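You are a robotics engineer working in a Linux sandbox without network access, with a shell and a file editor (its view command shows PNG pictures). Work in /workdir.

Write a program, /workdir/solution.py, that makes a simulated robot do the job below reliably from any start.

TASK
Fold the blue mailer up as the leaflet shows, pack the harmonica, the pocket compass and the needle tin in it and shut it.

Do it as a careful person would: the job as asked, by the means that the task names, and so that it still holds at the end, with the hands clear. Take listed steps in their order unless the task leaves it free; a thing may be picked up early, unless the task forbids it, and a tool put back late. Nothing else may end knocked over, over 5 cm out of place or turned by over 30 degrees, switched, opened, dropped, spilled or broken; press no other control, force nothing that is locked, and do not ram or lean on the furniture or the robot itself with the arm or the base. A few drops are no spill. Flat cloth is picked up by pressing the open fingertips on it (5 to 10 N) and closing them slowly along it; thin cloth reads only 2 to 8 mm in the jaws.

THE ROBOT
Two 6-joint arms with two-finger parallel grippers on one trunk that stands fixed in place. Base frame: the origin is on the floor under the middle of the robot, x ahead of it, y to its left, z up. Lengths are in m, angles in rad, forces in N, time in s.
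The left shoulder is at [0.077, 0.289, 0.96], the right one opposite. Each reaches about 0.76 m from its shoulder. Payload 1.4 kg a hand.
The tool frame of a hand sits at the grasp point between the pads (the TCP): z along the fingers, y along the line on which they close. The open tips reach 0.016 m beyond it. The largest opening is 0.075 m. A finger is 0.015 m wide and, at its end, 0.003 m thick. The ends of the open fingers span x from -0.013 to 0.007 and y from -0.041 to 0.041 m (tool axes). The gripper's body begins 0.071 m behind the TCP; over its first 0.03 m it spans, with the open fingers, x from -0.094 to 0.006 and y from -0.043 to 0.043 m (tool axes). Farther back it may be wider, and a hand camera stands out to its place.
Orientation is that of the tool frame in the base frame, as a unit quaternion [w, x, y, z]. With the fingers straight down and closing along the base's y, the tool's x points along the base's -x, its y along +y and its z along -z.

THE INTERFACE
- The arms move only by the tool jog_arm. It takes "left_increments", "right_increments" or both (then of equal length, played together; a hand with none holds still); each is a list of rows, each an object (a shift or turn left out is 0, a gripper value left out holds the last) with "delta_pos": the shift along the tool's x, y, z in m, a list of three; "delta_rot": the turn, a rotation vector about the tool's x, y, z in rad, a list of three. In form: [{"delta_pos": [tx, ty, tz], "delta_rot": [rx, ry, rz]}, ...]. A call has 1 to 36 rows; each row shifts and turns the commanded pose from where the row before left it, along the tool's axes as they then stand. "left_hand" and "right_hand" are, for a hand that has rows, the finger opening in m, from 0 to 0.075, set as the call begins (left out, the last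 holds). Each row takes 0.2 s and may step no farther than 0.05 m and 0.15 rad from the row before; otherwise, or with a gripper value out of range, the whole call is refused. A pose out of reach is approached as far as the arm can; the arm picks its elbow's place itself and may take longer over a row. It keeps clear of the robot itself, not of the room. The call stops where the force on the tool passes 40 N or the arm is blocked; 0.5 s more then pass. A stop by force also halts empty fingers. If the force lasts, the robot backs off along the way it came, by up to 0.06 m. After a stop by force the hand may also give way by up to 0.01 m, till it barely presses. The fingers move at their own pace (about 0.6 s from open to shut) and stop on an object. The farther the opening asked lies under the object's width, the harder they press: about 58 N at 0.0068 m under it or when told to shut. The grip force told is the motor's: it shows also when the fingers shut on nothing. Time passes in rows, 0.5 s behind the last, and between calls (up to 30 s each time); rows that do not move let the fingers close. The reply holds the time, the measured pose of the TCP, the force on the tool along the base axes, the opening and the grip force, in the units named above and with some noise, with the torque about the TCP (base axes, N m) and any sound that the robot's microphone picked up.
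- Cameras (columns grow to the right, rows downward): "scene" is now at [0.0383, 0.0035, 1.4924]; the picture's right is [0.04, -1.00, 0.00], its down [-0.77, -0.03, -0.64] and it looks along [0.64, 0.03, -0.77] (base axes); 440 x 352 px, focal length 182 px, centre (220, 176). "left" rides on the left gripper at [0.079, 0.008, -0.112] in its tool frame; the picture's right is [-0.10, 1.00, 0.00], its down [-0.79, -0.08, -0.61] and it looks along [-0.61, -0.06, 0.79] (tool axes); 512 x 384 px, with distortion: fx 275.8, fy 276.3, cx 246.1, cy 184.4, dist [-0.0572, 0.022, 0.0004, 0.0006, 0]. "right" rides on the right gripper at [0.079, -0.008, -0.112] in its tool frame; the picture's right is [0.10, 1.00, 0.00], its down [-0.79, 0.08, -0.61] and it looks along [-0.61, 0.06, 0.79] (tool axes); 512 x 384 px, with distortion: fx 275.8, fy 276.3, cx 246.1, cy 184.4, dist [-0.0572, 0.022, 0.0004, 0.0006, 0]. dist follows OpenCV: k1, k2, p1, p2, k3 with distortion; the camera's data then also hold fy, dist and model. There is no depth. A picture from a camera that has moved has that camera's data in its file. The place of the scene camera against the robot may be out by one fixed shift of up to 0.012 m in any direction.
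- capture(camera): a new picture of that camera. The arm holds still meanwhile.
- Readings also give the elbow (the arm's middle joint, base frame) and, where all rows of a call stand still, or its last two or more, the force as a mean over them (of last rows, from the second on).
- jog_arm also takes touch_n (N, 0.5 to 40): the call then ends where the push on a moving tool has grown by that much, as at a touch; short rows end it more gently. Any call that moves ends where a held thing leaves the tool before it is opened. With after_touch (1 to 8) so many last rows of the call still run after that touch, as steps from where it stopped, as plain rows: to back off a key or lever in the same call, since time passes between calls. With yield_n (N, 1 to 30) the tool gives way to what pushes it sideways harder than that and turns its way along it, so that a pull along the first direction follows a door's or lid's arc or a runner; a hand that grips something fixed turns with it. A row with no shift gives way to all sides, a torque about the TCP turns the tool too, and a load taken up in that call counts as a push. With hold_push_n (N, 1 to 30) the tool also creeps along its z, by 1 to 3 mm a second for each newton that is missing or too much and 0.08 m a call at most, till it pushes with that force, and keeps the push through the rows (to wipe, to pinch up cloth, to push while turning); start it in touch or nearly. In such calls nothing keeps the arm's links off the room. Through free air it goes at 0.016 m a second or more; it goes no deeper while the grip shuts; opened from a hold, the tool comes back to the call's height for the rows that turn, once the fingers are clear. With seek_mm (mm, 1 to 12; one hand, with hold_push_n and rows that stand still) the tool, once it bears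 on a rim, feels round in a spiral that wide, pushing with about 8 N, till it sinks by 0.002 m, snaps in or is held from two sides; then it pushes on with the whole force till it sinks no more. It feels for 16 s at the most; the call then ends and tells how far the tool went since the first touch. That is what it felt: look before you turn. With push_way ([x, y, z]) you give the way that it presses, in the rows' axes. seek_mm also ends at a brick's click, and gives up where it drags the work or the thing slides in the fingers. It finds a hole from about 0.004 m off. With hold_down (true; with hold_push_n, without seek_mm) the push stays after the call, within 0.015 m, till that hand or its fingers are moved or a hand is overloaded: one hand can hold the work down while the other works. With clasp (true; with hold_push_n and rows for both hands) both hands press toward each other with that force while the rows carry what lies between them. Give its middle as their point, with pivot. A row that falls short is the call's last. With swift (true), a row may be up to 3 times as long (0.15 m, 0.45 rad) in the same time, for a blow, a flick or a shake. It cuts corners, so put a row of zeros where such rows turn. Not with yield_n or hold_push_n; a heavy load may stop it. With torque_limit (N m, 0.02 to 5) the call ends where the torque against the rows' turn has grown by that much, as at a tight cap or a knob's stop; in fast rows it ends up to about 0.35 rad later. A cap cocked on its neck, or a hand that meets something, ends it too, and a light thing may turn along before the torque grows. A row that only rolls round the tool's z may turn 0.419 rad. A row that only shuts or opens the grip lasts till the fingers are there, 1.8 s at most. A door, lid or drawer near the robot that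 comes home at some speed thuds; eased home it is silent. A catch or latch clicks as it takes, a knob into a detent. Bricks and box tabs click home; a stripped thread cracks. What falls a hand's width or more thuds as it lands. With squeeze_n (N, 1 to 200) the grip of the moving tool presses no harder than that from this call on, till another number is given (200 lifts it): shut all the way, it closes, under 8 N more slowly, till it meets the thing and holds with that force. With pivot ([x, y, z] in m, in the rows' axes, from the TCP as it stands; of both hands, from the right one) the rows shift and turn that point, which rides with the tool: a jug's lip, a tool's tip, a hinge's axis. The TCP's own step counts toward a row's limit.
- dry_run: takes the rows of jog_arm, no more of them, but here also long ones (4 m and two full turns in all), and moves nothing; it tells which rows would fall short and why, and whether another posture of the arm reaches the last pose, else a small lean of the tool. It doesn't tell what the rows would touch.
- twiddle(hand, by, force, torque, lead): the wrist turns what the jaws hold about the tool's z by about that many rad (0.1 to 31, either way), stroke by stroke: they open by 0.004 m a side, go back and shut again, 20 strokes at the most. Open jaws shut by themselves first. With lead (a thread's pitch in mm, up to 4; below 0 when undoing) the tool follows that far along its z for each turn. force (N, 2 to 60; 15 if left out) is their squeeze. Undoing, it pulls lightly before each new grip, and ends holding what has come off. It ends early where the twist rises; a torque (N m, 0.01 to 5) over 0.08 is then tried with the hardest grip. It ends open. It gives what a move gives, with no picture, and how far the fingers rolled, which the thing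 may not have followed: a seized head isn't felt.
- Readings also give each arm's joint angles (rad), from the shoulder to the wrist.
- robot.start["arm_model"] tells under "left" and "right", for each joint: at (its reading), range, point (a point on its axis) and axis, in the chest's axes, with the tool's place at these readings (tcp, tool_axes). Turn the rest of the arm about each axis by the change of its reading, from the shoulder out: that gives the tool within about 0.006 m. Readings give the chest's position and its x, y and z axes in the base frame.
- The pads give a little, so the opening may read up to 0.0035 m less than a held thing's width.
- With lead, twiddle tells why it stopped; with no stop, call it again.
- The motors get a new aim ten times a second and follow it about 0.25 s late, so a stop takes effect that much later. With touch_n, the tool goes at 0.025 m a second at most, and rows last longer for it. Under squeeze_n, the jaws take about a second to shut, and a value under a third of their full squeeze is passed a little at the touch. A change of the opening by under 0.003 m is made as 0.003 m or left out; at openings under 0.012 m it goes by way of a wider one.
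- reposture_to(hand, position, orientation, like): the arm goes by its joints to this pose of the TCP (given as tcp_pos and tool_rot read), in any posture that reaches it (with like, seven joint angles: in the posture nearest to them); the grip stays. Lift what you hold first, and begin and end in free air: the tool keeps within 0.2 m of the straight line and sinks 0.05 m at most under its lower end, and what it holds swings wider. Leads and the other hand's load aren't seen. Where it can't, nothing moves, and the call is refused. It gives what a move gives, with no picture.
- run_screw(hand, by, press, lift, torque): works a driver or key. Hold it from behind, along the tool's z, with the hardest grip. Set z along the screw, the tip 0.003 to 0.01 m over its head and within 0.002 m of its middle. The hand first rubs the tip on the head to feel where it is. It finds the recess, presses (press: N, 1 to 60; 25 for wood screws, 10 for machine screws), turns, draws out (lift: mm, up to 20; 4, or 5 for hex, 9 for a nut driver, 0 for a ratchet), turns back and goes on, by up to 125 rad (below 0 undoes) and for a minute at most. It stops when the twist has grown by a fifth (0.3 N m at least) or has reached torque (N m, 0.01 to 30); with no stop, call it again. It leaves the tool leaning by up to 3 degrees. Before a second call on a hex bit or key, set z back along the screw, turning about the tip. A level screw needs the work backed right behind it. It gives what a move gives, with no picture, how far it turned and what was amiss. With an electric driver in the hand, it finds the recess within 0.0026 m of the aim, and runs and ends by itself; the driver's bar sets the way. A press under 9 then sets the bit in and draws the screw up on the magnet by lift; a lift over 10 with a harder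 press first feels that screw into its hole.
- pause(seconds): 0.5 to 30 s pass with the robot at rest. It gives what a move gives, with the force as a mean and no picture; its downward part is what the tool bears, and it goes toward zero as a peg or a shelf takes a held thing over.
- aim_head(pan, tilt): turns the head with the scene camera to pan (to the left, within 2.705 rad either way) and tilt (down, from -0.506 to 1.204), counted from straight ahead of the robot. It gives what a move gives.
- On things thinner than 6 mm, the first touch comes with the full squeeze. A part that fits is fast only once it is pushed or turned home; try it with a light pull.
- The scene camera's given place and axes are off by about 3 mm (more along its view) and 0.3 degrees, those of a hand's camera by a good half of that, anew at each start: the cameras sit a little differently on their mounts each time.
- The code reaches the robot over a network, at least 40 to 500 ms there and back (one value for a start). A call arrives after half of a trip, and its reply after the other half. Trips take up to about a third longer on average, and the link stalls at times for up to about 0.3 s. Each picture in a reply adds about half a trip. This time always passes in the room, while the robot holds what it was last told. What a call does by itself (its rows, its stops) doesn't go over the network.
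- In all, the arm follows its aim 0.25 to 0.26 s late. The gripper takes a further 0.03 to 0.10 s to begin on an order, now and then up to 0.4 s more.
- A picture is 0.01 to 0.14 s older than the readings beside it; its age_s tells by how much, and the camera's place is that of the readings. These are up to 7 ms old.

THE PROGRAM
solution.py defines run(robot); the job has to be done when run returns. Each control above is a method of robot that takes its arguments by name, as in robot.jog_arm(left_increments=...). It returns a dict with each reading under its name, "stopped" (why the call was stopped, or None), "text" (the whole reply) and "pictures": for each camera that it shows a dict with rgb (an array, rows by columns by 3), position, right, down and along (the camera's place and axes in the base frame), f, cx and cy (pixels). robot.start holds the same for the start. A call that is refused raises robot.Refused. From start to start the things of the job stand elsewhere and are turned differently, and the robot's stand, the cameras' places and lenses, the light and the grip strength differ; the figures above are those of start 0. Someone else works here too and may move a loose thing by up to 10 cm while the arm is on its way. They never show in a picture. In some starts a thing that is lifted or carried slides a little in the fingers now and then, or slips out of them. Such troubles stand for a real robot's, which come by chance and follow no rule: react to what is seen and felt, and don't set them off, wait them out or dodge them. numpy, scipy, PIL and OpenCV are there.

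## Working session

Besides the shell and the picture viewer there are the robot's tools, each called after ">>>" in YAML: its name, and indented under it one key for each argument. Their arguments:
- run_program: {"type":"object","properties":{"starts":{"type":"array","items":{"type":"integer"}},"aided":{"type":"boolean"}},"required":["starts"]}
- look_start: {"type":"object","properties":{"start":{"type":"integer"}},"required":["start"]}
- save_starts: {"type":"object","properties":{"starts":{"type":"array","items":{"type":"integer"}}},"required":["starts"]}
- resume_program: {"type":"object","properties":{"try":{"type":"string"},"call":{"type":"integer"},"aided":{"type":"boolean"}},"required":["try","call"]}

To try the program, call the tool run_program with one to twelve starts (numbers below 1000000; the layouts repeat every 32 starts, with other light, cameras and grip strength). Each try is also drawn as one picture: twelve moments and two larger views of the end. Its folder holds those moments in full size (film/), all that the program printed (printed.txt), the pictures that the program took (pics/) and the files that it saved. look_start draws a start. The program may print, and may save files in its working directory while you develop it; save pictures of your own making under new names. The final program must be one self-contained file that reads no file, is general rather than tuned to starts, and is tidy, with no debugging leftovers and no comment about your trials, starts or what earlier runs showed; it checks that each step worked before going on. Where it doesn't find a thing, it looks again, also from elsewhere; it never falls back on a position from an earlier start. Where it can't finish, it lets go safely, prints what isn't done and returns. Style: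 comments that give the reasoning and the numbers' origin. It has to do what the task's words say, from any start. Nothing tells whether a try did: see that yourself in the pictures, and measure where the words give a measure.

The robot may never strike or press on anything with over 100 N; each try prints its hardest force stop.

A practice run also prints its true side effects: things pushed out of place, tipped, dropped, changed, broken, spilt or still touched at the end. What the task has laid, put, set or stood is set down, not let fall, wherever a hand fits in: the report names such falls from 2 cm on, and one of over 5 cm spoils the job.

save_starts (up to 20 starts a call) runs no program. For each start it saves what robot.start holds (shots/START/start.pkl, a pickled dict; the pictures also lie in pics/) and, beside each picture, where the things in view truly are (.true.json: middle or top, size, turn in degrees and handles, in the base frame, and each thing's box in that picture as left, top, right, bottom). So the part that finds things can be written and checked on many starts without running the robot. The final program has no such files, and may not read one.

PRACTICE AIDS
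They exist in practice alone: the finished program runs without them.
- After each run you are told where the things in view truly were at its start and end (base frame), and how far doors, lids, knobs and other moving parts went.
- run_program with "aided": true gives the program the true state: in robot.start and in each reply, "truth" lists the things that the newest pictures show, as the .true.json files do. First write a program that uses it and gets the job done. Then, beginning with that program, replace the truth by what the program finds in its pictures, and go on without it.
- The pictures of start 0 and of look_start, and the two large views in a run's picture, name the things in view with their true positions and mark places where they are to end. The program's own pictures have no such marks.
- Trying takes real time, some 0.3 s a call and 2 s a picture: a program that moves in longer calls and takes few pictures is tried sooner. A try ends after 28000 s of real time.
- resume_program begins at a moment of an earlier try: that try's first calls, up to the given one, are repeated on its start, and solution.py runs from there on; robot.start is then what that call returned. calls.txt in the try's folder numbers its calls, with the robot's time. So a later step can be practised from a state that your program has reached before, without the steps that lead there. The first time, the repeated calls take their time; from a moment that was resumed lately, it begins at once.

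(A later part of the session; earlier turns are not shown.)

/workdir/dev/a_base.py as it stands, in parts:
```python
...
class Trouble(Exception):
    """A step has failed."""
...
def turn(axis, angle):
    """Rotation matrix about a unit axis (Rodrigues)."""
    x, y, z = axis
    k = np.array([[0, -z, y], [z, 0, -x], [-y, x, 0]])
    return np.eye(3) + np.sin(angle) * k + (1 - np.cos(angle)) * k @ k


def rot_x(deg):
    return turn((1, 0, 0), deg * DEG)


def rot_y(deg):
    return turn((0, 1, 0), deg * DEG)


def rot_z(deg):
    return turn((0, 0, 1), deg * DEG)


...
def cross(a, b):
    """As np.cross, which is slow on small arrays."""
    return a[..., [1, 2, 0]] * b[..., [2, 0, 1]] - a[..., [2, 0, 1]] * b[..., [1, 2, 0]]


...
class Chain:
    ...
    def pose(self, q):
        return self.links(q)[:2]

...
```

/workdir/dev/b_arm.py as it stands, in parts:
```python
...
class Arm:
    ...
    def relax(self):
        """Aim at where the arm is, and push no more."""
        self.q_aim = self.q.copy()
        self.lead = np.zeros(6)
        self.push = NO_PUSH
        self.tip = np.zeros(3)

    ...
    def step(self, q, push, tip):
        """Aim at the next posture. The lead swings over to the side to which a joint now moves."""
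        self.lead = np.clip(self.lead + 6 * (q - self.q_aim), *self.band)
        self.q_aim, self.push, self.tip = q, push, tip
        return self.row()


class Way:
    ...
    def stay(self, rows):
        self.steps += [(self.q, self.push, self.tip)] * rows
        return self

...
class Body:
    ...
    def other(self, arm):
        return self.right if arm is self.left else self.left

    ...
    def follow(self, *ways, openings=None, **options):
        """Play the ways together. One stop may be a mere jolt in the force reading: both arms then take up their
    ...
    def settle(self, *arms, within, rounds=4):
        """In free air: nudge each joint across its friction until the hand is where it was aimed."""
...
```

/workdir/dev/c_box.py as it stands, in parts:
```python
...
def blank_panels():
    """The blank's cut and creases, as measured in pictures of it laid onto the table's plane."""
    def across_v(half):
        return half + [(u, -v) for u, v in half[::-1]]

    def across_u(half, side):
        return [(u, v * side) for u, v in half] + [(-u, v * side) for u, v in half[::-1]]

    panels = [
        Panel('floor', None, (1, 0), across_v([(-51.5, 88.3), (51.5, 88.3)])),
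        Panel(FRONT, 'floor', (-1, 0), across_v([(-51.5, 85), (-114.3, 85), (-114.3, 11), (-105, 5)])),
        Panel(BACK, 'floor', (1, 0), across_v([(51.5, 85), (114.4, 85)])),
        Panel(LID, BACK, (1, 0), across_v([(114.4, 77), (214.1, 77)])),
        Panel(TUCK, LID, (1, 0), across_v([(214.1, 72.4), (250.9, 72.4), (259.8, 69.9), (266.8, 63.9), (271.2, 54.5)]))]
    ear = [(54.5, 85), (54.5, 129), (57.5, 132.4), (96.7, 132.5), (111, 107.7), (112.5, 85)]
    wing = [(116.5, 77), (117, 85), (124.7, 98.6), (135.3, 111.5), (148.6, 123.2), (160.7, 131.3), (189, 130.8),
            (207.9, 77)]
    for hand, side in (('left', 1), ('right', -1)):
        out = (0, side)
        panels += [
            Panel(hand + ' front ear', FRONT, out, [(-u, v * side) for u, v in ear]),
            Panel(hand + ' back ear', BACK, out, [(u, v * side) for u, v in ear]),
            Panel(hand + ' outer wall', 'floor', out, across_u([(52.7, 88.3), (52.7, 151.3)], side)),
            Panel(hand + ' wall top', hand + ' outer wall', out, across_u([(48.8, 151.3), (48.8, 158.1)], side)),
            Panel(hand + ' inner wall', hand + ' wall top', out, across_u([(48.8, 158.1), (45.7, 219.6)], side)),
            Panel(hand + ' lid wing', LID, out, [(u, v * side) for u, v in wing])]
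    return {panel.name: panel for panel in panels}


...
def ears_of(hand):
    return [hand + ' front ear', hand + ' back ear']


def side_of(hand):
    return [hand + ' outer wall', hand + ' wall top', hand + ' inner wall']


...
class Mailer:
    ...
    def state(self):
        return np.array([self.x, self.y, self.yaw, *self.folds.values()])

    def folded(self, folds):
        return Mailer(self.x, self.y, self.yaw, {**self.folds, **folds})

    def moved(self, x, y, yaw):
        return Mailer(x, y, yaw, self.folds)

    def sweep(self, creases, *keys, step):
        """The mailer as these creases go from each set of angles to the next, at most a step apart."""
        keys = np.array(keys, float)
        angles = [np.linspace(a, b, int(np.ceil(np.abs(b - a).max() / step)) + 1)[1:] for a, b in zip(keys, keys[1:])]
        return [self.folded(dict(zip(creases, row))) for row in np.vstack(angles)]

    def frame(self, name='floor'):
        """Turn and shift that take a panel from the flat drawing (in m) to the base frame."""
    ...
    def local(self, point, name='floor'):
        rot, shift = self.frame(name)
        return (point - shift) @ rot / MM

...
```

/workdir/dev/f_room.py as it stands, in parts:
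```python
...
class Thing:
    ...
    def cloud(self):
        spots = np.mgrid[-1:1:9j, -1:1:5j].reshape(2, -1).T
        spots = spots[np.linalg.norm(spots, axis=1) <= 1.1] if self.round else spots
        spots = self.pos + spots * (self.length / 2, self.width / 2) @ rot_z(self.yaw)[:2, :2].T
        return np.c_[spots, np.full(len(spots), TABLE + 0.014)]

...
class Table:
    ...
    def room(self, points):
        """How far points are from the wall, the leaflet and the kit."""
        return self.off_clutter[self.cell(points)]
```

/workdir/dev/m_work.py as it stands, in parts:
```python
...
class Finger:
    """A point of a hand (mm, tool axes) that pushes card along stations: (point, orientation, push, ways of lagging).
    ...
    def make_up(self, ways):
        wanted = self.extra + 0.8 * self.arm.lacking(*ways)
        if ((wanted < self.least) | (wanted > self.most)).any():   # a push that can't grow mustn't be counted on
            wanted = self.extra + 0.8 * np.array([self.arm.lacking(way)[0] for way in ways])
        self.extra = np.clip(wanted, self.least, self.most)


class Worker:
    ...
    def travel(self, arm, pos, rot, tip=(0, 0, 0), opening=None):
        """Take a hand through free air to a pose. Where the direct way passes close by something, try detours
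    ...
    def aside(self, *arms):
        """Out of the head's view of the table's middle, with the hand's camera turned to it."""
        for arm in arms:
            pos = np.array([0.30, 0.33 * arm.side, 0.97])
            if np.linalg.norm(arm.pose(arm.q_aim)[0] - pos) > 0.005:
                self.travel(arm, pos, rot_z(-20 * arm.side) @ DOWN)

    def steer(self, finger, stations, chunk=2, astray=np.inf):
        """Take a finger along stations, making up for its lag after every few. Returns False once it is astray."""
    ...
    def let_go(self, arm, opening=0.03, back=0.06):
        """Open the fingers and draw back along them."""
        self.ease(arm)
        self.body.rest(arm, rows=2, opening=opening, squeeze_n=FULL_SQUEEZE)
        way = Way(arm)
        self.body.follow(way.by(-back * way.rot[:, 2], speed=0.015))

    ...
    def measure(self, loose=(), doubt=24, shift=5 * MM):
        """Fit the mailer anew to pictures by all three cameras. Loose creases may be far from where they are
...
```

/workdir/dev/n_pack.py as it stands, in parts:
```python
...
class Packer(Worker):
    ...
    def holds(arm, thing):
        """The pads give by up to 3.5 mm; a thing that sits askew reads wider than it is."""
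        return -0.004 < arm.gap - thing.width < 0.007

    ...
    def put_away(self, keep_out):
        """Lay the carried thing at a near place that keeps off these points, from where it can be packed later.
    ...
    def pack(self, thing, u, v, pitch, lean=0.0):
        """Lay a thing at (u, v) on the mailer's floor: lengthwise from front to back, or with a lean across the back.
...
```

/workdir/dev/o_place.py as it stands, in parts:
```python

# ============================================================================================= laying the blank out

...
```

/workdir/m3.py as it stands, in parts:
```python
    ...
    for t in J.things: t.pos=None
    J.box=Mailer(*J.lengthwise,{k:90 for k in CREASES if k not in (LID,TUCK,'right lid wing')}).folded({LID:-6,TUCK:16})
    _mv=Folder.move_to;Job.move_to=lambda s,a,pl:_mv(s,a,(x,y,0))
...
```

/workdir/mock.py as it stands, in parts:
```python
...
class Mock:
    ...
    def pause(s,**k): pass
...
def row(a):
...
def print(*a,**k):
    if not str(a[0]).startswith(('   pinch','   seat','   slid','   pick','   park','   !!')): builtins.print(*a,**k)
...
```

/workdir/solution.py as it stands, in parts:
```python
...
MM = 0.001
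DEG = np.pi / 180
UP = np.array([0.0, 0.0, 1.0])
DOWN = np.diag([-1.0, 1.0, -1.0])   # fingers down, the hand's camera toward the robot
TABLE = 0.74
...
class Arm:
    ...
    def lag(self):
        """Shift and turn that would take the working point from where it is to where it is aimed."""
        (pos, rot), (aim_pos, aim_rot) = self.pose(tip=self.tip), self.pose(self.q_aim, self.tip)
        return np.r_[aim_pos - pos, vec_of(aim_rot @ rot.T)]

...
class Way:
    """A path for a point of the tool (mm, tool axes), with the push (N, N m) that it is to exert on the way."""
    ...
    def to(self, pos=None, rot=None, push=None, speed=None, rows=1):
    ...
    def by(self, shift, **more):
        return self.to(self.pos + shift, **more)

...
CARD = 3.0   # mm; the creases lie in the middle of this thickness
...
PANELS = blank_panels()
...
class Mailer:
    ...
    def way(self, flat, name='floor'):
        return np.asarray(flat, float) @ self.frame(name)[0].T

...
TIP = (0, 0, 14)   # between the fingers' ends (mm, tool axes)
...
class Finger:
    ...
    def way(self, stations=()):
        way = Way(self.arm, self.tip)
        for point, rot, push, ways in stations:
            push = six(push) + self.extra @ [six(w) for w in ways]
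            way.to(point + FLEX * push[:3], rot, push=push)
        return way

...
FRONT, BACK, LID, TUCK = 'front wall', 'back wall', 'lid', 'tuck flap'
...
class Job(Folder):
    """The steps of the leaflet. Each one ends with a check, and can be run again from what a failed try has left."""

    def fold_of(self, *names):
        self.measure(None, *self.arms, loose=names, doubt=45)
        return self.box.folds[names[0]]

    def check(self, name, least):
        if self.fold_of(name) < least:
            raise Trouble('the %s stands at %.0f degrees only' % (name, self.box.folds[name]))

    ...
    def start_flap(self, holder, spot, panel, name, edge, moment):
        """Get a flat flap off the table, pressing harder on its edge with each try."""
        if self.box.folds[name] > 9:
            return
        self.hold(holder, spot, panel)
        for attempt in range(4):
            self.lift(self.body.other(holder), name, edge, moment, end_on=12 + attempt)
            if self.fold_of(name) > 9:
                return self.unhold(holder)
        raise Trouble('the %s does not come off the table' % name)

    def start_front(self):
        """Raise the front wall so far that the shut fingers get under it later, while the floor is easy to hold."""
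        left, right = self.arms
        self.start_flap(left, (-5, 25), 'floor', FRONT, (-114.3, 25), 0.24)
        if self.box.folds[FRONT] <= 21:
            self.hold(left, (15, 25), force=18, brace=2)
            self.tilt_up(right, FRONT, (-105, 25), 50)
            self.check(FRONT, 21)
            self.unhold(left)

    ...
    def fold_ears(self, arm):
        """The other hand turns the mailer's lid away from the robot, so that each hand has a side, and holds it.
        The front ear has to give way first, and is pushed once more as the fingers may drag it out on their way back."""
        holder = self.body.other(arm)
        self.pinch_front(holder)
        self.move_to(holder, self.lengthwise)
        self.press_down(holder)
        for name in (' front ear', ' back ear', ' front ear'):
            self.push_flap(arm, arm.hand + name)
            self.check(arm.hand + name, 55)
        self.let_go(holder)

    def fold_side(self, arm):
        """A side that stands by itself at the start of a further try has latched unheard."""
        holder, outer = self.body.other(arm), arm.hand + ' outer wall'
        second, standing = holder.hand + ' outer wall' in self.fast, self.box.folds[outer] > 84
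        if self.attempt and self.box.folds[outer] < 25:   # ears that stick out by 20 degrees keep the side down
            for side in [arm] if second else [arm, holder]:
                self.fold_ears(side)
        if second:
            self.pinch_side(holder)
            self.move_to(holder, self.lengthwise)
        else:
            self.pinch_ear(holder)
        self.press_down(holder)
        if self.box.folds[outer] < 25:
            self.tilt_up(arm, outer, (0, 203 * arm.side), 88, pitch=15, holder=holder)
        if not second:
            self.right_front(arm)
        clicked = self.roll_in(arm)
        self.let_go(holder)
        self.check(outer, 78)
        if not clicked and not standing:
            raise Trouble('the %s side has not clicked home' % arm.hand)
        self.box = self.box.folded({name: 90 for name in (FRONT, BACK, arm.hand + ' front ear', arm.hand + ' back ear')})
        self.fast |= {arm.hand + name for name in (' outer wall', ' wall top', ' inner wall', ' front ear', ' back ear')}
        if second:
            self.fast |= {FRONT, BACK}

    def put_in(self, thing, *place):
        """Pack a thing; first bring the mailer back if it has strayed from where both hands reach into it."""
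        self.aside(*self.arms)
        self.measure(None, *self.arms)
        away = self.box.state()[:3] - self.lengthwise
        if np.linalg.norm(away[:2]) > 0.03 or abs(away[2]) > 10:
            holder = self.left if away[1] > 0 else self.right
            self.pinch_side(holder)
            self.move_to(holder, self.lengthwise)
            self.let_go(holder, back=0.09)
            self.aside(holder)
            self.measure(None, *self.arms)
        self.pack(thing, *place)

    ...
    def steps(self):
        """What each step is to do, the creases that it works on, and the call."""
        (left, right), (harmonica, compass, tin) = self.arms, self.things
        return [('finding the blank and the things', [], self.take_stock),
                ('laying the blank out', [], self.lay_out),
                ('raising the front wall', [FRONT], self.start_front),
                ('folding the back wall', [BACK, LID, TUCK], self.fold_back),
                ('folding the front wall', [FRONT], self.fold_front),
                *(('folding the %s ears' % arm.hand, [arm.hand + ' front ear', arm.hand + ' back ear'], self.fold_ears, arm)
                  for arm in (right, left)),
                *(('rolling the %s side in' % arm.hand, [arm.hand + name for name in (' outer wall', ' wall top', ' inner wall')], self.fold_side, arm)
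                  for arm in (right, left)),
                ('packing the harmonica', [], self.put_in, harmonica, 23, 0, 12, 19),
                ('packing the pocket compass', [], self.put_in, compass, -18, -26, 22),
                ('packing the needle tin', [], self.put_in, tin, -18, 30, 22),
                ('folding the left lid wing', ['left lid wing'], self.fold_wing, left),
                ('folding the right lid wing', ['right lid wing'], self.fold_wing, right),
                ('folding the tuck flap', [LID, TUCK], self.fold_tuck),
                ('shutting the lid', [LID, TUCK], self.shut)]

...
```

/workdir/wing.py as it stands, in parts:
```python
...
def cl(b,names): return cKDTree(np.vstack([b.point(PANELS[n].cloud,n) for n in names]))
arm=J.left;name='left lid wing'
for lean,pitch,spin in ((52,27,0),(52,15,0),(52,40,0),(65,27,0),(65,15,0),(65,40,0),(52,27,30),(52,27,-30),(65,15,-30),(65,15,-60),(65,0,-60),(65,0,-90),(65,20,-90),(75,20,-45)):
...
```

```bash
cd /workdir; cat > dev/p_fold.py <<'EOF'


# ================================================================================================ holding the mailer

class Holder(Placer):
    """The mailer weighs next to nothing, so one hand has to hold it whenever the other bends a crease."""

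    def __init__(self, robot):
        super().__init__(robot)
        self.held = None   # of the last pinch: the panel, and the hand's place and axes in that panel's drawing

    def approach(self, arm, aim, tip, opening, loose=()):
        """Hover at the pose that aim() gives and measure the mailer from there, until the two agree: someone may have
        moved it while the arm was on its way."""
        for _ in range(3):
            pos, rot = aim()
            self.travel(arm, pos, rot, tip, opening)
            self.body.settle(arm, within=3 * MM, rounds=1)
            self.measure(loose)
            if np.linalg.norm(aim()[0] - pos) < 0.015:
                break

    def hold(self, arm, spot, panel='floor', lean=35, pitch=10, force=21, brace=5, via=(0, 0, 0.07)):
        """Press the shut fingers on a level panel, and brace them (N) against the other hand's push."""
        body, tip, folds = self.body, (5, 3 * arm.side, 14), self.box.folds

        def place():
            return self.box.folded(folds).point((*spot, CARD / 2), panel) + CARD / 2 * MM * UP

        self.aside(body.other(arm))
        self.approach(arm, lambda: (place() + self.box.way(via), self.hand(arm, lean, pitch)), tip, 0)
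        body.follow(Way(arm, tip).to(place() + 0.012 * UP, self.hand(arm, lean, pitch), speed=0.02))
        body.settle(arm, within=2 * MM, rounds=2)
        push = -force * UP - brace * arm.side * self.hand(arm)[:, 1]
        body.follow(Way(arm, tip).to(place(), speed=0.005).to(push=push, rows=4))

    def unhold(self, arm, via=(0, 0, 0.08)):
        self.body.follow(Way(arm, arm.tip / MM).by(-arm.lag()[:3] * (1, 1, 0), push=NO_PUSH, rows=3)
                         .by(self.box.way(via), speed=0.015))

    def back_up(self, arm):
        """Set the shut fingertips behind the back wall, as a stop that keeps the mailer from sliding away."""
        tip = (5, 0, 13)

        def behind(out, back):
            rot = self.hand(arm, 55, -4)
            return self.box.point((53 + out, 0, 48)) - back * rot[:, 2], rot

        self.approach(arm, lambda: behind(18, 0.03), tip, 0)
        self.body.follow(Way(arm, tip).to(*behind(10, 0), speed=0.012))
        self.body.settle(arm, within=1.5 * MM, rounds=2)
        self.body.follow(Way(arm, tip).to(*behind(0, 0), speed=0.003))

    def pinch(self, arm, name, grip, opening, folds):
        """Take a panel by its faces, coming in along the fingers. The jaws set the creases to these folds, and
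        grip(mailer) gives their pose."""
        def hover():
            pos, rot = grip(self.box.folded(folds))
            return pos - 0.075 * rot[:, 2], rot

        self.aside(self.body.other(arm))
        self.approach(arm, hover, TIP, opening)
        self.box = self.box.folded(folds)
        pos, rot = grip(self.box)
        self.body.follow(Way(arm, TIP).to(pos - 0.06 * rot[:, 2], rot, speed=0.012))
        self.body.settle(arm, within=2 * MM, rounds=2)
        self.body.follow(Way(arm, TIP).to(pos, speed=0.012))
        self.close_on(arm, name)

    def close_on(self, arm, name):
        """Shut in two steps, so that the card isn't knocked aside, and note where the hand sits on the panel.
        A rolled side, three layers thick, is fast to the floor and goes by its name."""
        thickness = (3 if name == 'floor' else 1) * CARD * MM
        self.body.settle(arm, within=1.5 * MM, rounds=2)
        self.body.rest(arm, opening=thickness + 0.006)
        self.body.rest(arm, rows=3, opening=0)
        if abs(arm.gap - thickness) >= 0.002:
            raise Trouble('the %s hand has missed the %s' % (arm.hand, name))
        pos, rot = arm.pose(arm.q_aim, np.array(TIP) * MM)
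        self.held = name, self.box.local(pos, name), self.box.frame(name)[0].T @ rot

    def pinch_front(self, arm):
        """Take the standing front wall from above, the hand leaning away along it. Where that is toward the robot,
        a grip no nearer than x = 0.348 keeps the hand's camera 20 mm from the plate that the arms stand on."""
        tilt = rot_x(-30 * arm.side) @ rot_z(-90 * arm.side) @ DOWN
        spot = -90, np.clip((self.box.x - 0.348) / MM, 12, 45) * arm.side, CARD / 2
        self.pinch(arm, FRONT, lambda box: (box.point(spot, FRONT), rot_z(box.yaw) @ tilt), 0.036, {FRONT: 90})

    def pinch_tuck(self, arm, fold=16):
        """Take the tuck flap from above. That holds the lid, leaning back a little so that its wings clear the sides."""
        tilt = rot_y(6 - fold) @ rot_x(-30 * arm.side) @ rot_z(-90 * arm.side) @ DOWN
        spot = 232, 35 * arm.side, CARD / 2
        self.pinch(arm, TUCK, lambda box: (box.point(spot, TUCK), rot_z(box.yaw) @ tilt), 0.06, {LID: -6, TUCK: fold})

    def pinch_side(self, arm):
        """Take a rolled side from above."""
        self.pinch(arm, 'floor', lambda box: (box.point((-5, 85 * arm.side, 32)), self.hand(arm, 0, 28)), 0.04, {})

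    def pinch_ear(self, arm):
        """Take the folded back ear from above, and set the back wall upright by it."""
        name = arm.hand + ' back ear'

        def grip(box):
            rot = box.frame(name)[0] @ box.folded({BACK: 90}).frame(name)[0].T @ self.hand(arm, 0, 40)
            return box.point((82, 115 * arm.side, CARD / 2), name), rot

        self.pinch(arm, name, grip, 0.036, {name: 90})
        self.carry(arm, self.box.sweep([BACK], [self.box.folds[BACK]], [90], step=4))

    def carry(self, arm, states, weight=0.0):
        """Take the pinched panel through these states of the mailer, bearing down on it with a weight (N)."""
        (name, spot, rot), way = self.held, Way(arm, TIP)
        for box in states:
            way.to(box.point(spot, name), box.frame(name)[0] @ rot, push=-weight * UP)
        self.body.follow(way)
        self.box = states[-1]

    def move_to(self, arm, place, rounds=3):
        """Slide the pinched mailer to (x, y, yaw), by 10 mm and 3 degrees a row."""
        start, end = self.box.state()[:3], np.array(place)
        count = int(max(abs(end - start)[2] / 3, np.linalg.norm((end - start)[:2]) / 0.01)) + 2
        self.carry(arm, [self.box.moved(*at) for at in np.linspace(start, end, count)])
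        self.body.settle(arm, within=1.5 * MM, rounds=rounds)

    def press_down(self, arm):
        """The soft arm alone would let the pinched mailer wander; under 12 N, the table's friction keeps it."""
        self.body.follow(Way(arm, TIP).to(push=-12 * UP, rows=3))

    def tip_box(self, arm, angle):
        """Tip the pinched mailer about the edge of its floor on the holder's side, and lift it 1 mm for each degree."""
        name, spot, rot = self.held
        edge, spin = self.box.point((0, 88 * arm.side, 0)), turn(self.box.way((1, 0, 0)), -angle * arm.side * DEG)
        pos, rot = edge + spin @ (self.box.point(spot, name) - edge), spin @ self.box.frame(name)[0] @ rot
        self.body.follow(Way(arm, TIP).to(push=NO_PUSH, rows=2).to(pos + angle * MM * UP, rot, rows=4))
        self.body.settle(arm, within=1.5 * MM, rounds=2)


# =================================================================================================== bending creases

class Folder(Holder):
    """The working hand's moves. A crease that is bent and held keeps about 0.63 of what passes the first 9 degrees,
    so it has to go to about 145 to stay near 90. The pushes follow from the creases' moments: some 0.2 N m for
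    a wall, a fifth of that for an ear."""

    def lift(self, arm, name, spot, moment, end_on):
        """Start a flat flap, which no finger gets under: a pad presses end-on (N) against its cut edge and carries it
        up to 44 degrees by friction. The first 21 degrees are elastic; the crease's moment (N m) grows over them."""
        body, panel, gap = self.body, PANELS[name], 30
        tip, spot = (1, gap / 2 * arm.side, 14), np.array([*spot, 0.0])
        radius = (spot - panel.hinge) @ panel.outward * MM
        self.approach(arm, lambda: (self.box.point(spot + 10 * panel.outward, name) + 0.06 * UP, self.hand(arm, 8)),
                      tip, gap * MM)
        box, rot = self.box, self.hand(arm, 8)
        start, outward = box.point(spot, name), box.way(panel.outward, name)
        body.follow(Way(arm, tip).to(start + 0.007 * (outward + UP), rot, speed=0.015))
        body.settle(arm, within=2 * MM, rounds=2)
        # The fingertip slides up to the edge on the table, so that it can't ride up on the card.
        body.follow(Way(arm, tip).to(start + 0.005 * outward, push=-3 * UP, speed=0.004)
                    .to(start, push=-3 * UP - 5 * outward, rows=3).to(push=-3 * UP - end_on * outward, rows=3)
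                    .to(push=-end_on * outward, rows=2))

        def station(fold, share):
            bent = box.folded({name: fold})
            along, normal = bent.way(panel.outward, name), bent.way(UP, name)
            return bent.point(spot, name), rot, normal * share * moment / radius - end_on * along, [normal]

        finger, rest = Finger(arm, tip, [7]), box.folds[name]
        rising = [station(fold, min(1, (fold - rest) / 21)) for fold in np.arange(rest + 2, 45, 2)]
        if self.steer(finger, rising, chunk=3, astray=0.022):
            self.steer(finger, [station(44 - 21 * s, 1 - s) for s in np.linspace(0.2, 1, 5)], chunk=5)
        self.box = box.folded({name: 12})
        body.follow(Way(arm, tip).to(push=NO_PUSH, rows=3).by(0.025 * self.box.way(panel.outward, name), speed=0.01)
                    .by(0.04 * UP, speed=0.02))

    def bend(self, finger, station, first, angle, seconds, back_to):
        """Push a flap from first to an angle, hold it there, and go back with it so that it doesn't snap."""
        self.steer(finger, [station(fold) for fold in np.r_[np.arange(first, angle, 5), [angle] * 6]])
        if seconds:
            self.robot.pause(seconds=seconds)
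        self.steer(finger, [station(fold) for fold in np.arange(angle, back_to, -6)])

    def tilt_up(self, arm, name, spot, angle, pitch=8, holder=None):
        """Slide one finger's pad under a flap's edge and raise it. Where the flap lies flat, the hand that holds the
        mailer tips it for that moment. At a lean of 53 degrees, the hand's body just clears the table."""
        body, gap, panel = self.body, 40, PANELS[name]
        tip = (3, gap / 2 * arm.side, 16)

        def under(out):
            point = self.box.point((*spot, 0), name) + out * self.box.way(panel.outward)
            return np.r_[point[:2], TABLE + 0.006 if holder else max(TABLE + 0.004, point[2] - 0.008)]

        self.approach(arm, lambda: (under(0.04) + 0.05 * UP, self.hand(arm, 53, pitch)), tip, gap * MM)
        box, outward = self.box, self.box.way(panel.outward)
        if holder:
            self.tip_box(holder, 5)
        body.follow(Way(arm, tip).to(under(0.033), self.hand(arm, 53, pitch), speed=0.012))
        body.settle(arm, within=1.5 * MM, rounds=2)
        body.follow(Way(arm, tip).to(under(0.008), speed=0.005))
        if holder:
            self.tip_box(holder, 0)
            self.press_down(holder)

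        def station(fold):
            bent = box.folded({name: fold})
            normal, along = bent.way(UP, name), bent.way(panel.outward, name)
            rot = self.hand(arm, np.interp(fold, (0, 120), (53, 38)), pitch)
            return bent.point((*spot, 0), name), rot, 3 * normal, [normal, along]

        self.bend(Finger(arm, tip, (9, 2.5)), station, box.folds[name], angle, 0, 0.65 * angle)
        body.follow(Way(arm, tip).to(station(0.4 * angle)[0] + 0.01 * outward, push=NO_PUSH, speed=0.008)
                    .by(0.035 * outward, speed=0.01))
        self.box = box.folded({name: 0.6 * (angle - 9)})

    def scoop(self, arm, name, spot):
        """Take a low flap by its faces: the lower finger goes under its edge and lifts it into line with the jaws,
        which can't lie flatter than 36 degrees. A flap that is steeper than 20 passes straight between them."""
        body, panel, opening = self.body, PANELS[name], 0.026

        def raised():
            return self.box.folded({name: max(self.box.folds[name], 36)})

        def under(out):
            along, normal = -raised().way(panel.outward, name), raised().way(UP, name)
            rot = np.array([cross(normal, along), normal, along]).T
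            rot = rot if rot[0, 0] < 0 else rot * (-1, -1, 1)   # the camera toward the robot
            sloped = self.box.folded({name: 1.3 * max(self.box.folds[name] - 20, 0)})
            point = self.box.point((*spot, 0), name) + out * sloped.way(panel.outward, name)
            point[2] = max(TABLE + 0.007, point[2] - 0.008)
            return point + opening / 2 * normal, rot @ rot_y(-22)

        self.approach(arm, lambda: (under(0.046)[0] + 0.05 * UP, under(0)[1]), TIP, opening)
        body.follow(Way(arm, TIP).to(*under(0.036), speed=0.012))
        body.settle(arm, within=2 * MM, rounds=2)
        body.follow(Way(arm, TIP).to(under(0.006)[0], speed=0.006))
        self.box = raised()
        body.follow(Way(arm, TIP).to(self.box.point((*spot, CARD / 2), name), speed=0.005))
        self.close_on(arm, name)

    def raise_lid(self, arm):
        """Lift the back wall by the far end of the lid; a light pull along the lid keeps the creases between straight."""
        self.scoop(arm, TUCK, (253, 0))
        box, (_, spot, rot), chain = self.box, self.held, (BACK, LID, TUCK)

        def stations(pull, *keys):
            return [(bent.point(spot, TUCK), bent.frame(TUCK)[0] @ rot, bent.way((pull, 0, 0), LID),
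                     [bent.way(UP, LID), np.r_[0, 0, 0, bent.way((0, 1, 0))]])
                    for bent in box.sweep(chain, *keys, step=4)]

        finger, start = Finger(arm, TIP, (10, 0.6)), [box.folds[name] for name in chain]
        self.steer(finger, stations(1, start, (start[0] + 15, 8, 14), (80, 8, 7)))
        self.robot.pause(seconds=5)
        self.steer(finger, stations(0, (80, 8, 7), (45, 2, 17)))
        self.let_go(arm)
        self.box = box.folded({BACK: 40, LID: 0, TUCK: 17})

    def push_wall(self, arm, name, v, angle, last_lean, pitch):
        """Reach in under a wall that is raised a little, and push it over with the shut fingertips, 48 mm from its
        crease. Behind the back wall, the hand has to come in from beyond the lid."""
        body, tip, outward, before = self.body, (3, -2 * arm.side, 16), PANELS[name].outward, self.box
        spot = 99.5 * outward + (0, v, 0)

        def station(fold):
            bent = self.box.folded({name: fold})
            normal, along = bent.way(UP, name), bent.way(outward, name)
            return (bent.point(spot, name), self.hand(arm, np.interp(fold, (70, 120), (56, last_lean)), pitch),
                    normal * np.clip((fold - self.box.folds[name] + 8) / 12, 0, 4), [normal, along])

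        def ahead(out, up=0.0):
            pos, rot = station(max(16, self.box.folds[name] - 25))[:2]
            return pos + self.box.way(out * outward + up * UP), rot

        far = np.interp(self.box.folds[name], (40, 80), (0.17, 0.05)) if name == BACK else 0.03
        self.approach(arm, lambda: ahead(far + 0.03, 0.02), tip, 0, loose=[name])
        if self.box.folds[name] < 15:
            raise Trouble('the %s lies too low to reach under it' % name)
        # The holder hides the floor from the head, and 3 mm here would bend the front wall 4 degrees too far.
        if name == FRONT and np.hypot(self.box.x - before.x, self.box.y - before.y) < 0.015:
            self.box = self.box.moved(before.x, before.y, before.yaw)
        body.follow(Way(arm, tip).to(*ahead(far, 0.008 * (name == BACK)), speed=0.012))
        body.settle(arm, within=2 * MM, rounds=2)
        body.follow(Way(arm, tip).to(*ahead(0), speed=0.008))
        self.bend(Finger(arm, tip, (9, 2.5)), station, max(20, self.box.folds[name] - 20), angle, 15, 95)
        body.follow(Way(arm, tip).to(station(70)[0] + self.box.way(0.03 * outward), push=NO_PUSH, speed=0.008))
        # Near the end of the bend, the ears meet the flat sides and are bent back a little.
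        ears = [ear for ear in ears_of('left') + ears_of('right') if PANELS[ear].parent == name]
        self.box = self.box.folded({name: 86, **dict.fromkeys(ears, -14)})

    def push_flap(self, arm, name):
        """Bend an ear or a wing of the lid in with the shut fingertips."""
        body, tip, panel = self.body, (1, 0, 11), PANELS[name]
        # Where to push (u, v), from and to which fold, the hand's last pitch, and the crease's resistance (N).
        # The ears are hard to see against the blue behind them, so the push starts behind any place where they can be.
        u, v, first, angle, pitch, force = {FRONT: (-72, 123, -54, 140, 15, 1.0), BACK: (72, 123, -35, 138, 24, 1.0),
                                            LID: (172, 119, -20, 162, 40, 1.6)}[panel.parent]

        def station(fold):
            bent = self.box.folded({name: fold})
            normal, rot = bent.way(UP, name), self.hand(arm, 52, np.interp(fold, (90, 140), (27, pitch)))
            return (bent.point((u, v * arm.side, -4), name), rot, normal * np.clip(fold / 12, 0, force),
                    [normal, bent.way(panel.outward, name)])

        def beside(fold, out, up):
            pos, rot = station(fold)[:2]
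            return pos + self.box.way((0, out * arm.side, up)), rot

        self.approach(arm, lambda: beside(first, 0.045, 0.035), tip, 0)
        body.follow(Way(arm, tip).to(*beside(first, 0, 0), speed=0.012))
        body.settle(arm, within=2 * MM, rounds=2)
        self.bend(Finger(arm, tip, (5, 2.5)), station, first + 6, angle, 12, 75)
        body.follow(Way(arm, tip).to(station(60)[0], push=NO_PUSH, speed=0.008)
                    .to(beside(60, 0.05, 0.03)[0], speed=0.012))
        self.box = self.box.folded({name: 84})

    def true_front(self, arm):
        """Nudge the front wall upright: a rising side levers it outward by its ear, which then props the side up."""
        tip = (-1, 0, 14)

        def before(out, up=0):
            return self.box.point((-53 - out, 45 * arm.side, 50 + up)), self.hand(arm, 25, 20)

        self.approach(arm, lambda: before(30, 30), tip, 0, loose=[arm.hand + ' outer wall'])
        self.body.follow(Way(arm, tip).to(*before(22), speed=0.012))
        self.body.settle(arm, within=2 * MM, rounds=2)
        self.body.follow(Way(arm, tip).to(*before(-3), push=self.box.way((3, 0, 0)), speed=0.004).stay(10)
                         .to(*before(25), push=NO_PUSH, speed=0.008))
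        self.box = self.box.folded({FRONT: 87})

    def roll_in(self, arm):
        """One finger sweeps the side over its ears and down inside, until the jaws have it double between them.
        Returns whether its tab has then clicked into the floor."""
        body, side, gap, pitch = self.body, arm.side, 50, 48
        tip, (outer, _, inner) = (4, -side * gap / 2, 15), side_of(arm.hand)

        def station(v, w, lean, force, slope):
            normal, along = (self.box.way((0, side * np.sin(a * DEG), -np.cos(a * DEG))) for a in (slope, slope - 90))
            return self.box.point((26, side * v, w)), self.hand(arm, lean, pitch), force * normal, [normal, along]

        def hover():
            pos, rot = station(*keys[0])[:2]
            return pos + self.box.way((0, 0.04 * side, 0.01)), rot

        # The keys (v, w, lean, force, slope of the card) first raise the straight side about its foot, pushing 108 mm
        # up it. Then they follow the inner wall as it swings in about the wall's top.
        keys = [(88.3 + 108 * np.cos(a * DEG), 108 * np.sin(a * DEG), 52, 1.5 * min(1, (a - 30) / 40), a - 180)
                for a in range(30, 91, 5)]
        path = np.array([(88, 108, 52, 3, -90), (70, 102, 50, 3, -68), (55, 91, 45, 3, -45), (47, 78, 34, 3, -22),
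                         (44.7, 66, 25, 3, 0), (42, 50, 15, 3, 20), (42, 33, 6, 3, 35)])
        if self.box.folds[inner] > 35:   # rolled before and sprung open: the other finger raises the outer wall
            path[:2] = (108, 80, 52, 0, -90), (80, 85, 50, 2, -68)
            keys = [path[0]]
        keys += list(np.linspace(path[:-1], path[1:], 5, axis=1)[:, 1:].reshape(-1, 5))
        self.approach(arm, hover, tip, gap * MM, loose=[outer])
        if self.box.folds[outer] < 20:
            raise Trouble('the %s side has not come up' % arm.hand)
        box, stations, body.heard = self.box, [station(*key) for key in keys], ''
        body.follow(Way(arm, tip).to(*stations[0][:2], speed=0.01))
        body.settle(arm, within=2 * MM, rounds=2)
        self.steer(Finger(arm, tip, (9, 2.5)), stations + stations[-1:] * 4)
        tip, rot = (4, 0, 15), self.hand(arm, 0, pitch)
        body.follow(Way(arm, tip).to(box.point((28, side * 72, 28)), rot, push=-2 * UP, rows=3), openings={arm: 0.036})
        body.follow(Way(arm, tip).to(box.point((32, side * 82, 22)), push=-1 * UP, rows=3), openings={arm: 0.022})
        self.box = box.folded(dict.fromkeys(side_of(arm.hand), 90))
        clicked = any(self.seat(arm, pitch, *grip) for grip in ((8, 0.3), (5, 0.5), (12, 0.3), (8, 0)))
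        self.let_go(arm, back=0.09)
        return clicked

    def seat(self, arm, pitch, squeeze, twist):
        """The tab only finds its slot while the inner wall lies against the ears. A hard squeeze takes it there, a light
        one (N) and a twist (N m) keep it there, and the palm between the fingers presses it home from the top."""
        body, box, side, tip, palm = self.body, self.box, arm.side, (4, 0, 15), (6, 0, -71)
        torque = box.way((side * twist, 0, 0))
        body.follow(Way(arm, tip).to(box.point((32, side * 85, 23)), self.hand(arm, 0, pitch), push=NO_PUSH, rows=3))
        body.rest(arm, rows=3, opening=0, squeeze_n=FULL_SQUEEZE)
        body.rest(arm, rows=3, opening=0, squeeze_n=squeeze)
        body.follow(Way(arm, palm).to(box.point((-28, side * 84, 66)), self.hand(arm, -2, pitch),
                                      push=np.r_[-10 * UP, torque], speed=0.004))
        body.rest(arm)
        body.follow(Way(arm, palm).to(push=np.r_[-19 * UP, torque], rows=3))
        body.rest(arm, rows=3)
        body.rest(arm, rows=2, opening=0.016, squeeze_n=FULL_SQUEEZE)
        return 'click' in body.heard

    def bend_tuck(self, arm):
        """Bend the pinched tuck flap forward as far as the wrist can follow; 4 N keep the mailer from tipping. It then
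        rests near 48 degrees, where the cameras see it edge-on, so the hand that bends it is what tells of it."""
        chain, bent = (LID, TUCK), (-10, 86)
        start = [self.box.folds[name] for name in chain]
        self.carry(arm, self.box.sweep(chain, start, (-7, 48), bent, step=3), weight=4)
        if arm.gap < 0.001 or np.linalg.norm(arm.lag()[3:]) > 15 * DEG:
            raise Trouble('the tuck flap has not gone with the hand')
        self.robot.pause(seconds=5)
        self.carry(arm, self.box.sweep(chain, bent, (-3, 48), step=3), weight=2)

    def close_lid(self, arm):
        """Straddle the corner between lid and tuck flap: the front finger pushes the flap down, the jaws carry the
        corner as a wedge into the mailer, and the rear finger presses the lid home. The flap passes the front wall
        from 107 degrees on, and at 115 it meets the wings. Bent beyond 130 it would no longer press on that wall,
        which is what holds the lid."""
        body, v, tuck, corner = self.body, 8 * arm.side, 120, PANELS[TUCK].hinge[0]

        def hand(pitch):
            return rot_z(self.box.yaw) @ rot_y(-pitch) @ rot_x(-20 * arm.side) @ rot_z(-90 * arm.side) @ DOWN

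        def on_tuck(bent, force, pitch=1, closing=0):
            normal, out = bent.way(UP, TUCK), np.interp(bent.folds[TUCK], (50, 110, tuck), (37, 44, 40))
            return (bent.point((corner + out, v, 0), TUCK), hand(pitch), force * normal + closing * bent.way(UP, LID),
                    [normal, bent.way((1, 0, 0), TUCK)])

        def wedge(fold):
            return on_tuck(self.box.folded({LID: fold, TUCK: tuck}), 4.5, 1 + fold / 2, min(1.5, fold / 10))

        def on_lid(fold, pitch, force):
            bent = self.box.folded({LID: fold})
            normal = bent.way(UP, LID)
            return bent.point((corner - 42, v, 0), LID), hand(pitch), force * normal, [normal, bent.way((1, 0, 0), LID)]

        def set_jaws(gap, which, station):
            """Change the opening (mm) while the front (-1) or the rear (1) finger stays on its station."""
            finger.tip = (2, which * arm.side * gap / 2, 16)
            body.follow(finger.way([station] * 2), openings={arm: gap * MM})
            finger.make_up(station[3])

        finger = Finger(arm, (2, -arm.side * 26, 16), (3, 2.5))
        self.approach(arm, lambda: (on_tuck(self.box, 0)[0] + 0.04 * UP, hand(10)), finger.tip, 0.052)
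        lid, first = self.box.folds[LID], self.box.folds[TUCK]
        body.follow(Way(arm, finger.tip).to(on_tuck(self.box, 0)[0] + 0.01 * UP, hand(1), speed=0.008))
        body.settle(arm, within=1.5 * MM, rounds=3)
        self.steer(finger, [on_tuck(bent, min(2.5, (bent.folds[TUCK] - first) / 8))
                            for bent in self.box.sweep((LID, TUCK), (lid, first), (lid + 2, 90), (0, 110), step=4)])
        finger = Finger(arm, finger.tip, (1.5, 7), (-7, -4))
        set_jaws(40, -1, wedge(2))
        self.steer(finger, [wedge(fold) for fold in [*range(4, 46, 3), *range(46, 69, 2), 68, 68]])
        # With the lid at 68 degrees, the flap's edge is behind the front wall, unless something has kept the hand up.
        for _ in range(5):
            if arm.lag()[2] > -0.003:
                break
            self.steer(finger, [wedge(68)] * 2)
        else:
            raise Trouble('the tuck flap does not pass the front wall')
        finger = Finger(arm, finger.tip, (5, 2.5))
        for gap, pitch in ((48, 24), (54, 14), (66, 8)):
            set_jaws(gap, 1, on_lid(69, pitch, 2.5))
        self.steer(finger, [on_lid(fold, 8, 4) for fold in [*range(72, 94, 3), 94, 94]])
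        self.robot.pause(seconds=5)
        body.follow(Way(arm, finger.tip).by(0.06 * UP, push=NO_PUSH, speed=0.004))
        self.box = self.box.folded({LID: 90, TUCK: 90})

    def press_lid(self, arm):
        """Press the lid right down near its front edge, and keep it there for its crease to set."""
        self.box = self.box.folded({LID: 90, TUCK: 90})
        self.hold(arm, (190, 15 * arm.side), LID, lean=10, pitch=15, force=14, brace=0)
        self.robot.pause(seconds=10)
        self.unhold(arm)
EOF
cat > dev/q_job.py <<'EOF'


# ========================================================================================================== the job

class Job(Folder):
    """The steps of the leaflet. Each one ends with a check, and can be run again from what a failed try has left."""

    def __init__(self, robot):
        super().__init__(robot)
        self.again = False   # whether the present step has failed before

    def fold_of(self, name):
        self.measure([name], doubt=45)
        return self.box.folds[name]

    def check(self, name, least):
        if self.fold_of(name) < least:
            raise Trouble('the %s stands at %.0f degrees only' % (name, self.box.folds[name]))

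    def start_flap(self, holder, spot, panel, name, edge, moment):
        """Get a flat flap off the table, pressing harder on its edge with each try. At 9 degrees, the gap under its
        edge takes a fingertip."""
        if self.box.folds[name] > 9:
            return
        self.hold(holder, spot, panel)
        for end_on in (12, 13, 14, 15):
            self.lift(self.body.other(holder), name, edge, moment, end_on)
            if self.fold_of(name) > 9:
                self.unhold(holder)
                return
        raise Trouble('the %s does not come off the table' % name)

    def start_front(self):
        """Raise the front wall so far that the shut fingers get under it later, while the floor is easy to hold."""
        left, right = self.arms
        self.start_flap(left, (-5, 25), 'floor', FRONT, (-114.3, 25), 0.24)
        if self.box.folds[FRONT] <= 21:
            self.hold(left, (15, 25), force=18, brace=2)
            self.tilt_up(right, FRONT, (-105, 25), 50)
            self.check(FRONT, 21)
            self.unhold(left)

    def fold_back(self):
        """The back wall has no free edge: it comes up by the tuck flap and the lid, and is then pushed from behind."""
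        left, right = self.arms
        if self.box.folds[BACK] < 20:
            self.start_flap(right, (165, 0), LID, TUCK, (271.2, 0), 0.2)
        self.hold(right, (-20, 0), force=19, brace=0, lean=42)
        if self.box.folds[BACK] < 20:
            self.raise_lid(left)
        self.push_wall(left, BACK, 0, 148, 35, 10)
        self.unhold(right)
        self.check(BACK, 72)

    def fold_front(self):
        """The holder stands upright in the far corner of the floor, clear of the wall as it comes over."""
        left, right = self.arms
        self.hold(left, (22, 36), force=20, brace=2, lean=-4, pitch=24, via=(-0.022, 0.01, 0.085))
        self.push_wall(right, FRONT, -22, 144, 56, 0)
        self.unhold(left, via=(-0.022, 0.01, 0.1))
        self.check(FRONT, 76)

    def fold_ears(self, arm):
        """The other hand turns the mailer's lid away from the robot, so that each hand has a side, and holds it.
        The front ear has to give way first, and is pushed once more as the fingers may drag it out on their way back."""
        holder, (front, back) = self.body.other(arm), ears_of(arm.hand)
        self.pinch_front(holder)
        self.move_to(holder, self.lengthwise)
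        self.press_down(holder)
        for name in (front, back, front):
            self.push_flap(arm, name)
            self.check(name, 55)
        self.let_go(holder)

    def fold_side(self, arm):
        """Roll a side over its ears. The other hand holds its own back ear, or its own side once that is rolled.
        A side that stands by itself at the start of a further try has latched unheard."""
        holder, outer = self.body.other(arm), arm.hand + ' outer wall'
        second, standing = holder.hand + ' outer wall' in self.fast, self.box.folds[outer] > 84
        if self.again and self.box.folds[outer] < 25:   # ears that stick out by 20 degrees keep the side down
            for side in [arm] if second else [arm, holder]:
                self.fold_ears(side)
        if second:
            self.pinch_side(holder)
            self.move_to(holder, self.lengthwise)
        else:
            self.pinch_ear(holder)
        self.press_down(holder)
        if self.box.folds[outer] < 25:
            self.tilt_up(arm, outer, (0, 203 * arm.side), 88, pitch=15, holder=holder)
        if not second:
            self.true_front(arm)
        clicked = self.roll_in(arm)
        self.let_go(holder)
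        self.check(outer, 78)
        if not clicked and not standing:
            raise Trouble('the %s side has not clicked home' % arm.hand)
        self.box = self.box.folded(dict.fromkeys([FRONT, BACK, *ears_of(arm.hand)], 90))
        self.fast.update(side_of(arm.hand), ears_of(arm.hand), [FRONT, BACK] if second else [])

    def put_in(self, thing, *place):
        """Pack a thing; first bring the mailer back if it has strayed from where both hands reach into it."""
        self.aside(*self.arms)
        self.measure()
        away = self.box.state()[:3] - self.lengthwise
        if np.linalg.norm(away[:2]) > 0.03 or abs(away[2]) > 10:
            holder = self.left if away[1] > 0 else self.right
            self.pinch_side(holder)
            self.move_to(holder, self.lengthwise)
            self.let_go(holder, back=0.09)
            self.aside(holder)
            self.measure()
        self.pack(thing, *place)

    def fold_wing(self, arm):
        holder, name = self.body.other(arm), arm.hand + ' lid wing'
        if self.box.folds[name] < 65:
            self.pinch_tuck(holder)
            self.push_flap(arm, name)
            self.check(name, 65)
            self.let_go(holder)

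    def fold_tuck(self):
        """The left hand draws the mailer to where its wrist turns farthest, and bends the flap there. The right wrist,
        behind the mailer, needs 0.24 m from there to the leaflet."""
        left, right = self.arms
        self.pinch_tuck(left, np.clip(self.box.folds[TUCK], 16, 45))
        x = np.clip(0.42 + self.table.room((0.42, -0.05)) - 0.24, 0.40, 0.42)
        self.move_to(left, (x, 0.05, 0), rounds=0)
        self.back_up(right)
        self.bend_tuck(left)
        self.let_go(left)
        self.aside(left)
        self.measure()

    def shut(self):
        """A lid whose flap has stayed outside springs back to 55 degrees or less."""
        left, right = self.arms
        if self.box.folds[LID] < 65:
            self.back_up(right)
            self.close_lid(left)
            self.aside(left, right)
            self.check(LID, 65)
        self.press_lid(left)
        self.aside(left)
        self.check(LID, 78)

    def steps(self):
        """What each step is to do, the creases that a failed try may leave anywhere, and the call. The harmonica
        lies along the back wall, the compass and the tin side by side in front of it."""
        (left, right), (harmonica, compass, tin) = self.arms, self.things
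        return [('finding the blank and the things', [], self.take_stock),
                ('laying the blank out', [], self.lay_out),
                ('raising the front wall', [FRONT], self.start_front),
                ('folding the back wall', [BACK, LID, TUCK], self.fold_back),
                ('folding the front wall', [FRONT], self.fold_front),
                ('folding the right ears', ears_of('right'), self.fold_ears, right),
                ('folding the left ears', ears_of('left'), self.fold_ears, left),
                ('rolling the right side in', side_of('right'), self.fold_side, right),
                ('rolling the left side in', side_of('left'), self.fold_side, left),
                ('packing the harmonica', [], self.put_in, harmonica, 23, 0, 12, 19),
                ('packing the pocket compass', [], self.put_in, compass, -18, -26, 22),
                ('packing the needle tin', [], self.put_in, tin, -18, 30, 22),
                ('folding the left lid wing', ['left lid wing'], self.fold_wing, left),
                ('folding the right lid wing', ['right lid wing'], self.fold_wing, right),
                ('folding the tuck flap', [LID], self.fold_tuck),
                ('shutting the lid', [LID], self.shut)]

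    def withdraw(self):
        """Stop pushing, put down what is carried, let go of the card and take both hands away. A hand that is down
        among the walls opens only a little."""
        for arm in self.arms:
            arm.relax()
        self.body.rest(*self.arms, rows=3)
        if self.grip and self.holds(self.grip[1], self.grip[0]):
            self.put_away(self.box.cloud()[:, :2])
        self.grip = None
        for arm in self.arms:
            arm.load, height = NO_LOAD, arm.pose()[0][2] - TABLE
            if height < 0.2:
                with contextlib.suppress(Trouble):
                    self.let_go(arm, WIDE_OPEN if height > 0.11 else min(WIDE_OPEN, arm.gap + 0.016))
        self.aside(*self.arms)

    def insist(self, creases, step, *args):
        """Run a step; where it fails in any way, withdraw, look at the mailer afresh and run it again, four times in
        all. Returns None, or what went wrong the last time."""
        failure = None
        for _ in range(4):
            self.again = failure is not None
            try:
                if self.again and self.table:
                    self.measure(creases, doubt=45, shift=0.05)
                step(*args)
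                return None
            except Exception as error:   # whatever it was, the hands must not stay on the work
                failure = error
            for _ in range(2):
                with contextlib.suppress(Exception):
                    self.withdraw()
                    break
        return failure


def run(robot):
    job = Job(robot)
    steps = job.steps()
    for index, (task, *step) in enumerate(steps):
        failure = job.insist(*step)
        if failure is not None:
            print('Gave up on %s: %s.' % (task, failure))
            print('Not done: %s.' % ', '.join(later[0] for later in steps[index:]))
            return
    print('The mailer is folded, packed and shut.')
EOF
awk 'length>120{print FILENAME": "FNR": "length}' dev/[a-w]_*.py; cat nt.sh; cat lay.txt | head -3; cat ov.py | head -20
```

```text
dev/n_pack.py: 13: 121
dev/o_place.py: 96: 121
dev/p_fold.py: 90: 121
dev/p_fold.py: 240: 122
dev/p_fold.py: 368: 121
dev/q_job.py: 65: 121
#!/bin/bash
# usage: nt.sh run from to [width]
sed -n "/===== $2/,/===== ${3:-zzz}/p" runs/$1/notes.txt | sed -E 's/ (lfe|lbe|rfe|rbe|low|lwt|liw|row|rwt|riw)=(8[5-9]|9[0-4])(\([-+][0-9]\))?//g' | cut -c1-${4:-170}
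runs/076_start32/state_lay_out.txt
runs/076_start33/state_lay_out.txt
runs/078_start34/state_lay_out.txt
import sys
exec(open('mock.py').read().split("if __name__")[0])
rows=[]
for f in sys.argv[1:]:
    d=load(f);ims=[]
    for v in d['views']:
        v.marks=None
        im=overlay(v,d['truth'] or d['est'],k=1);ims.append(cv2.resize(im,(512,384)))
    while len(ims)<3: ims.append(ims[0]*0)
    rows.append(np.hstack(ims[:3]))
cv2.imwrite('v/a.png',np.vstack(rows))
```

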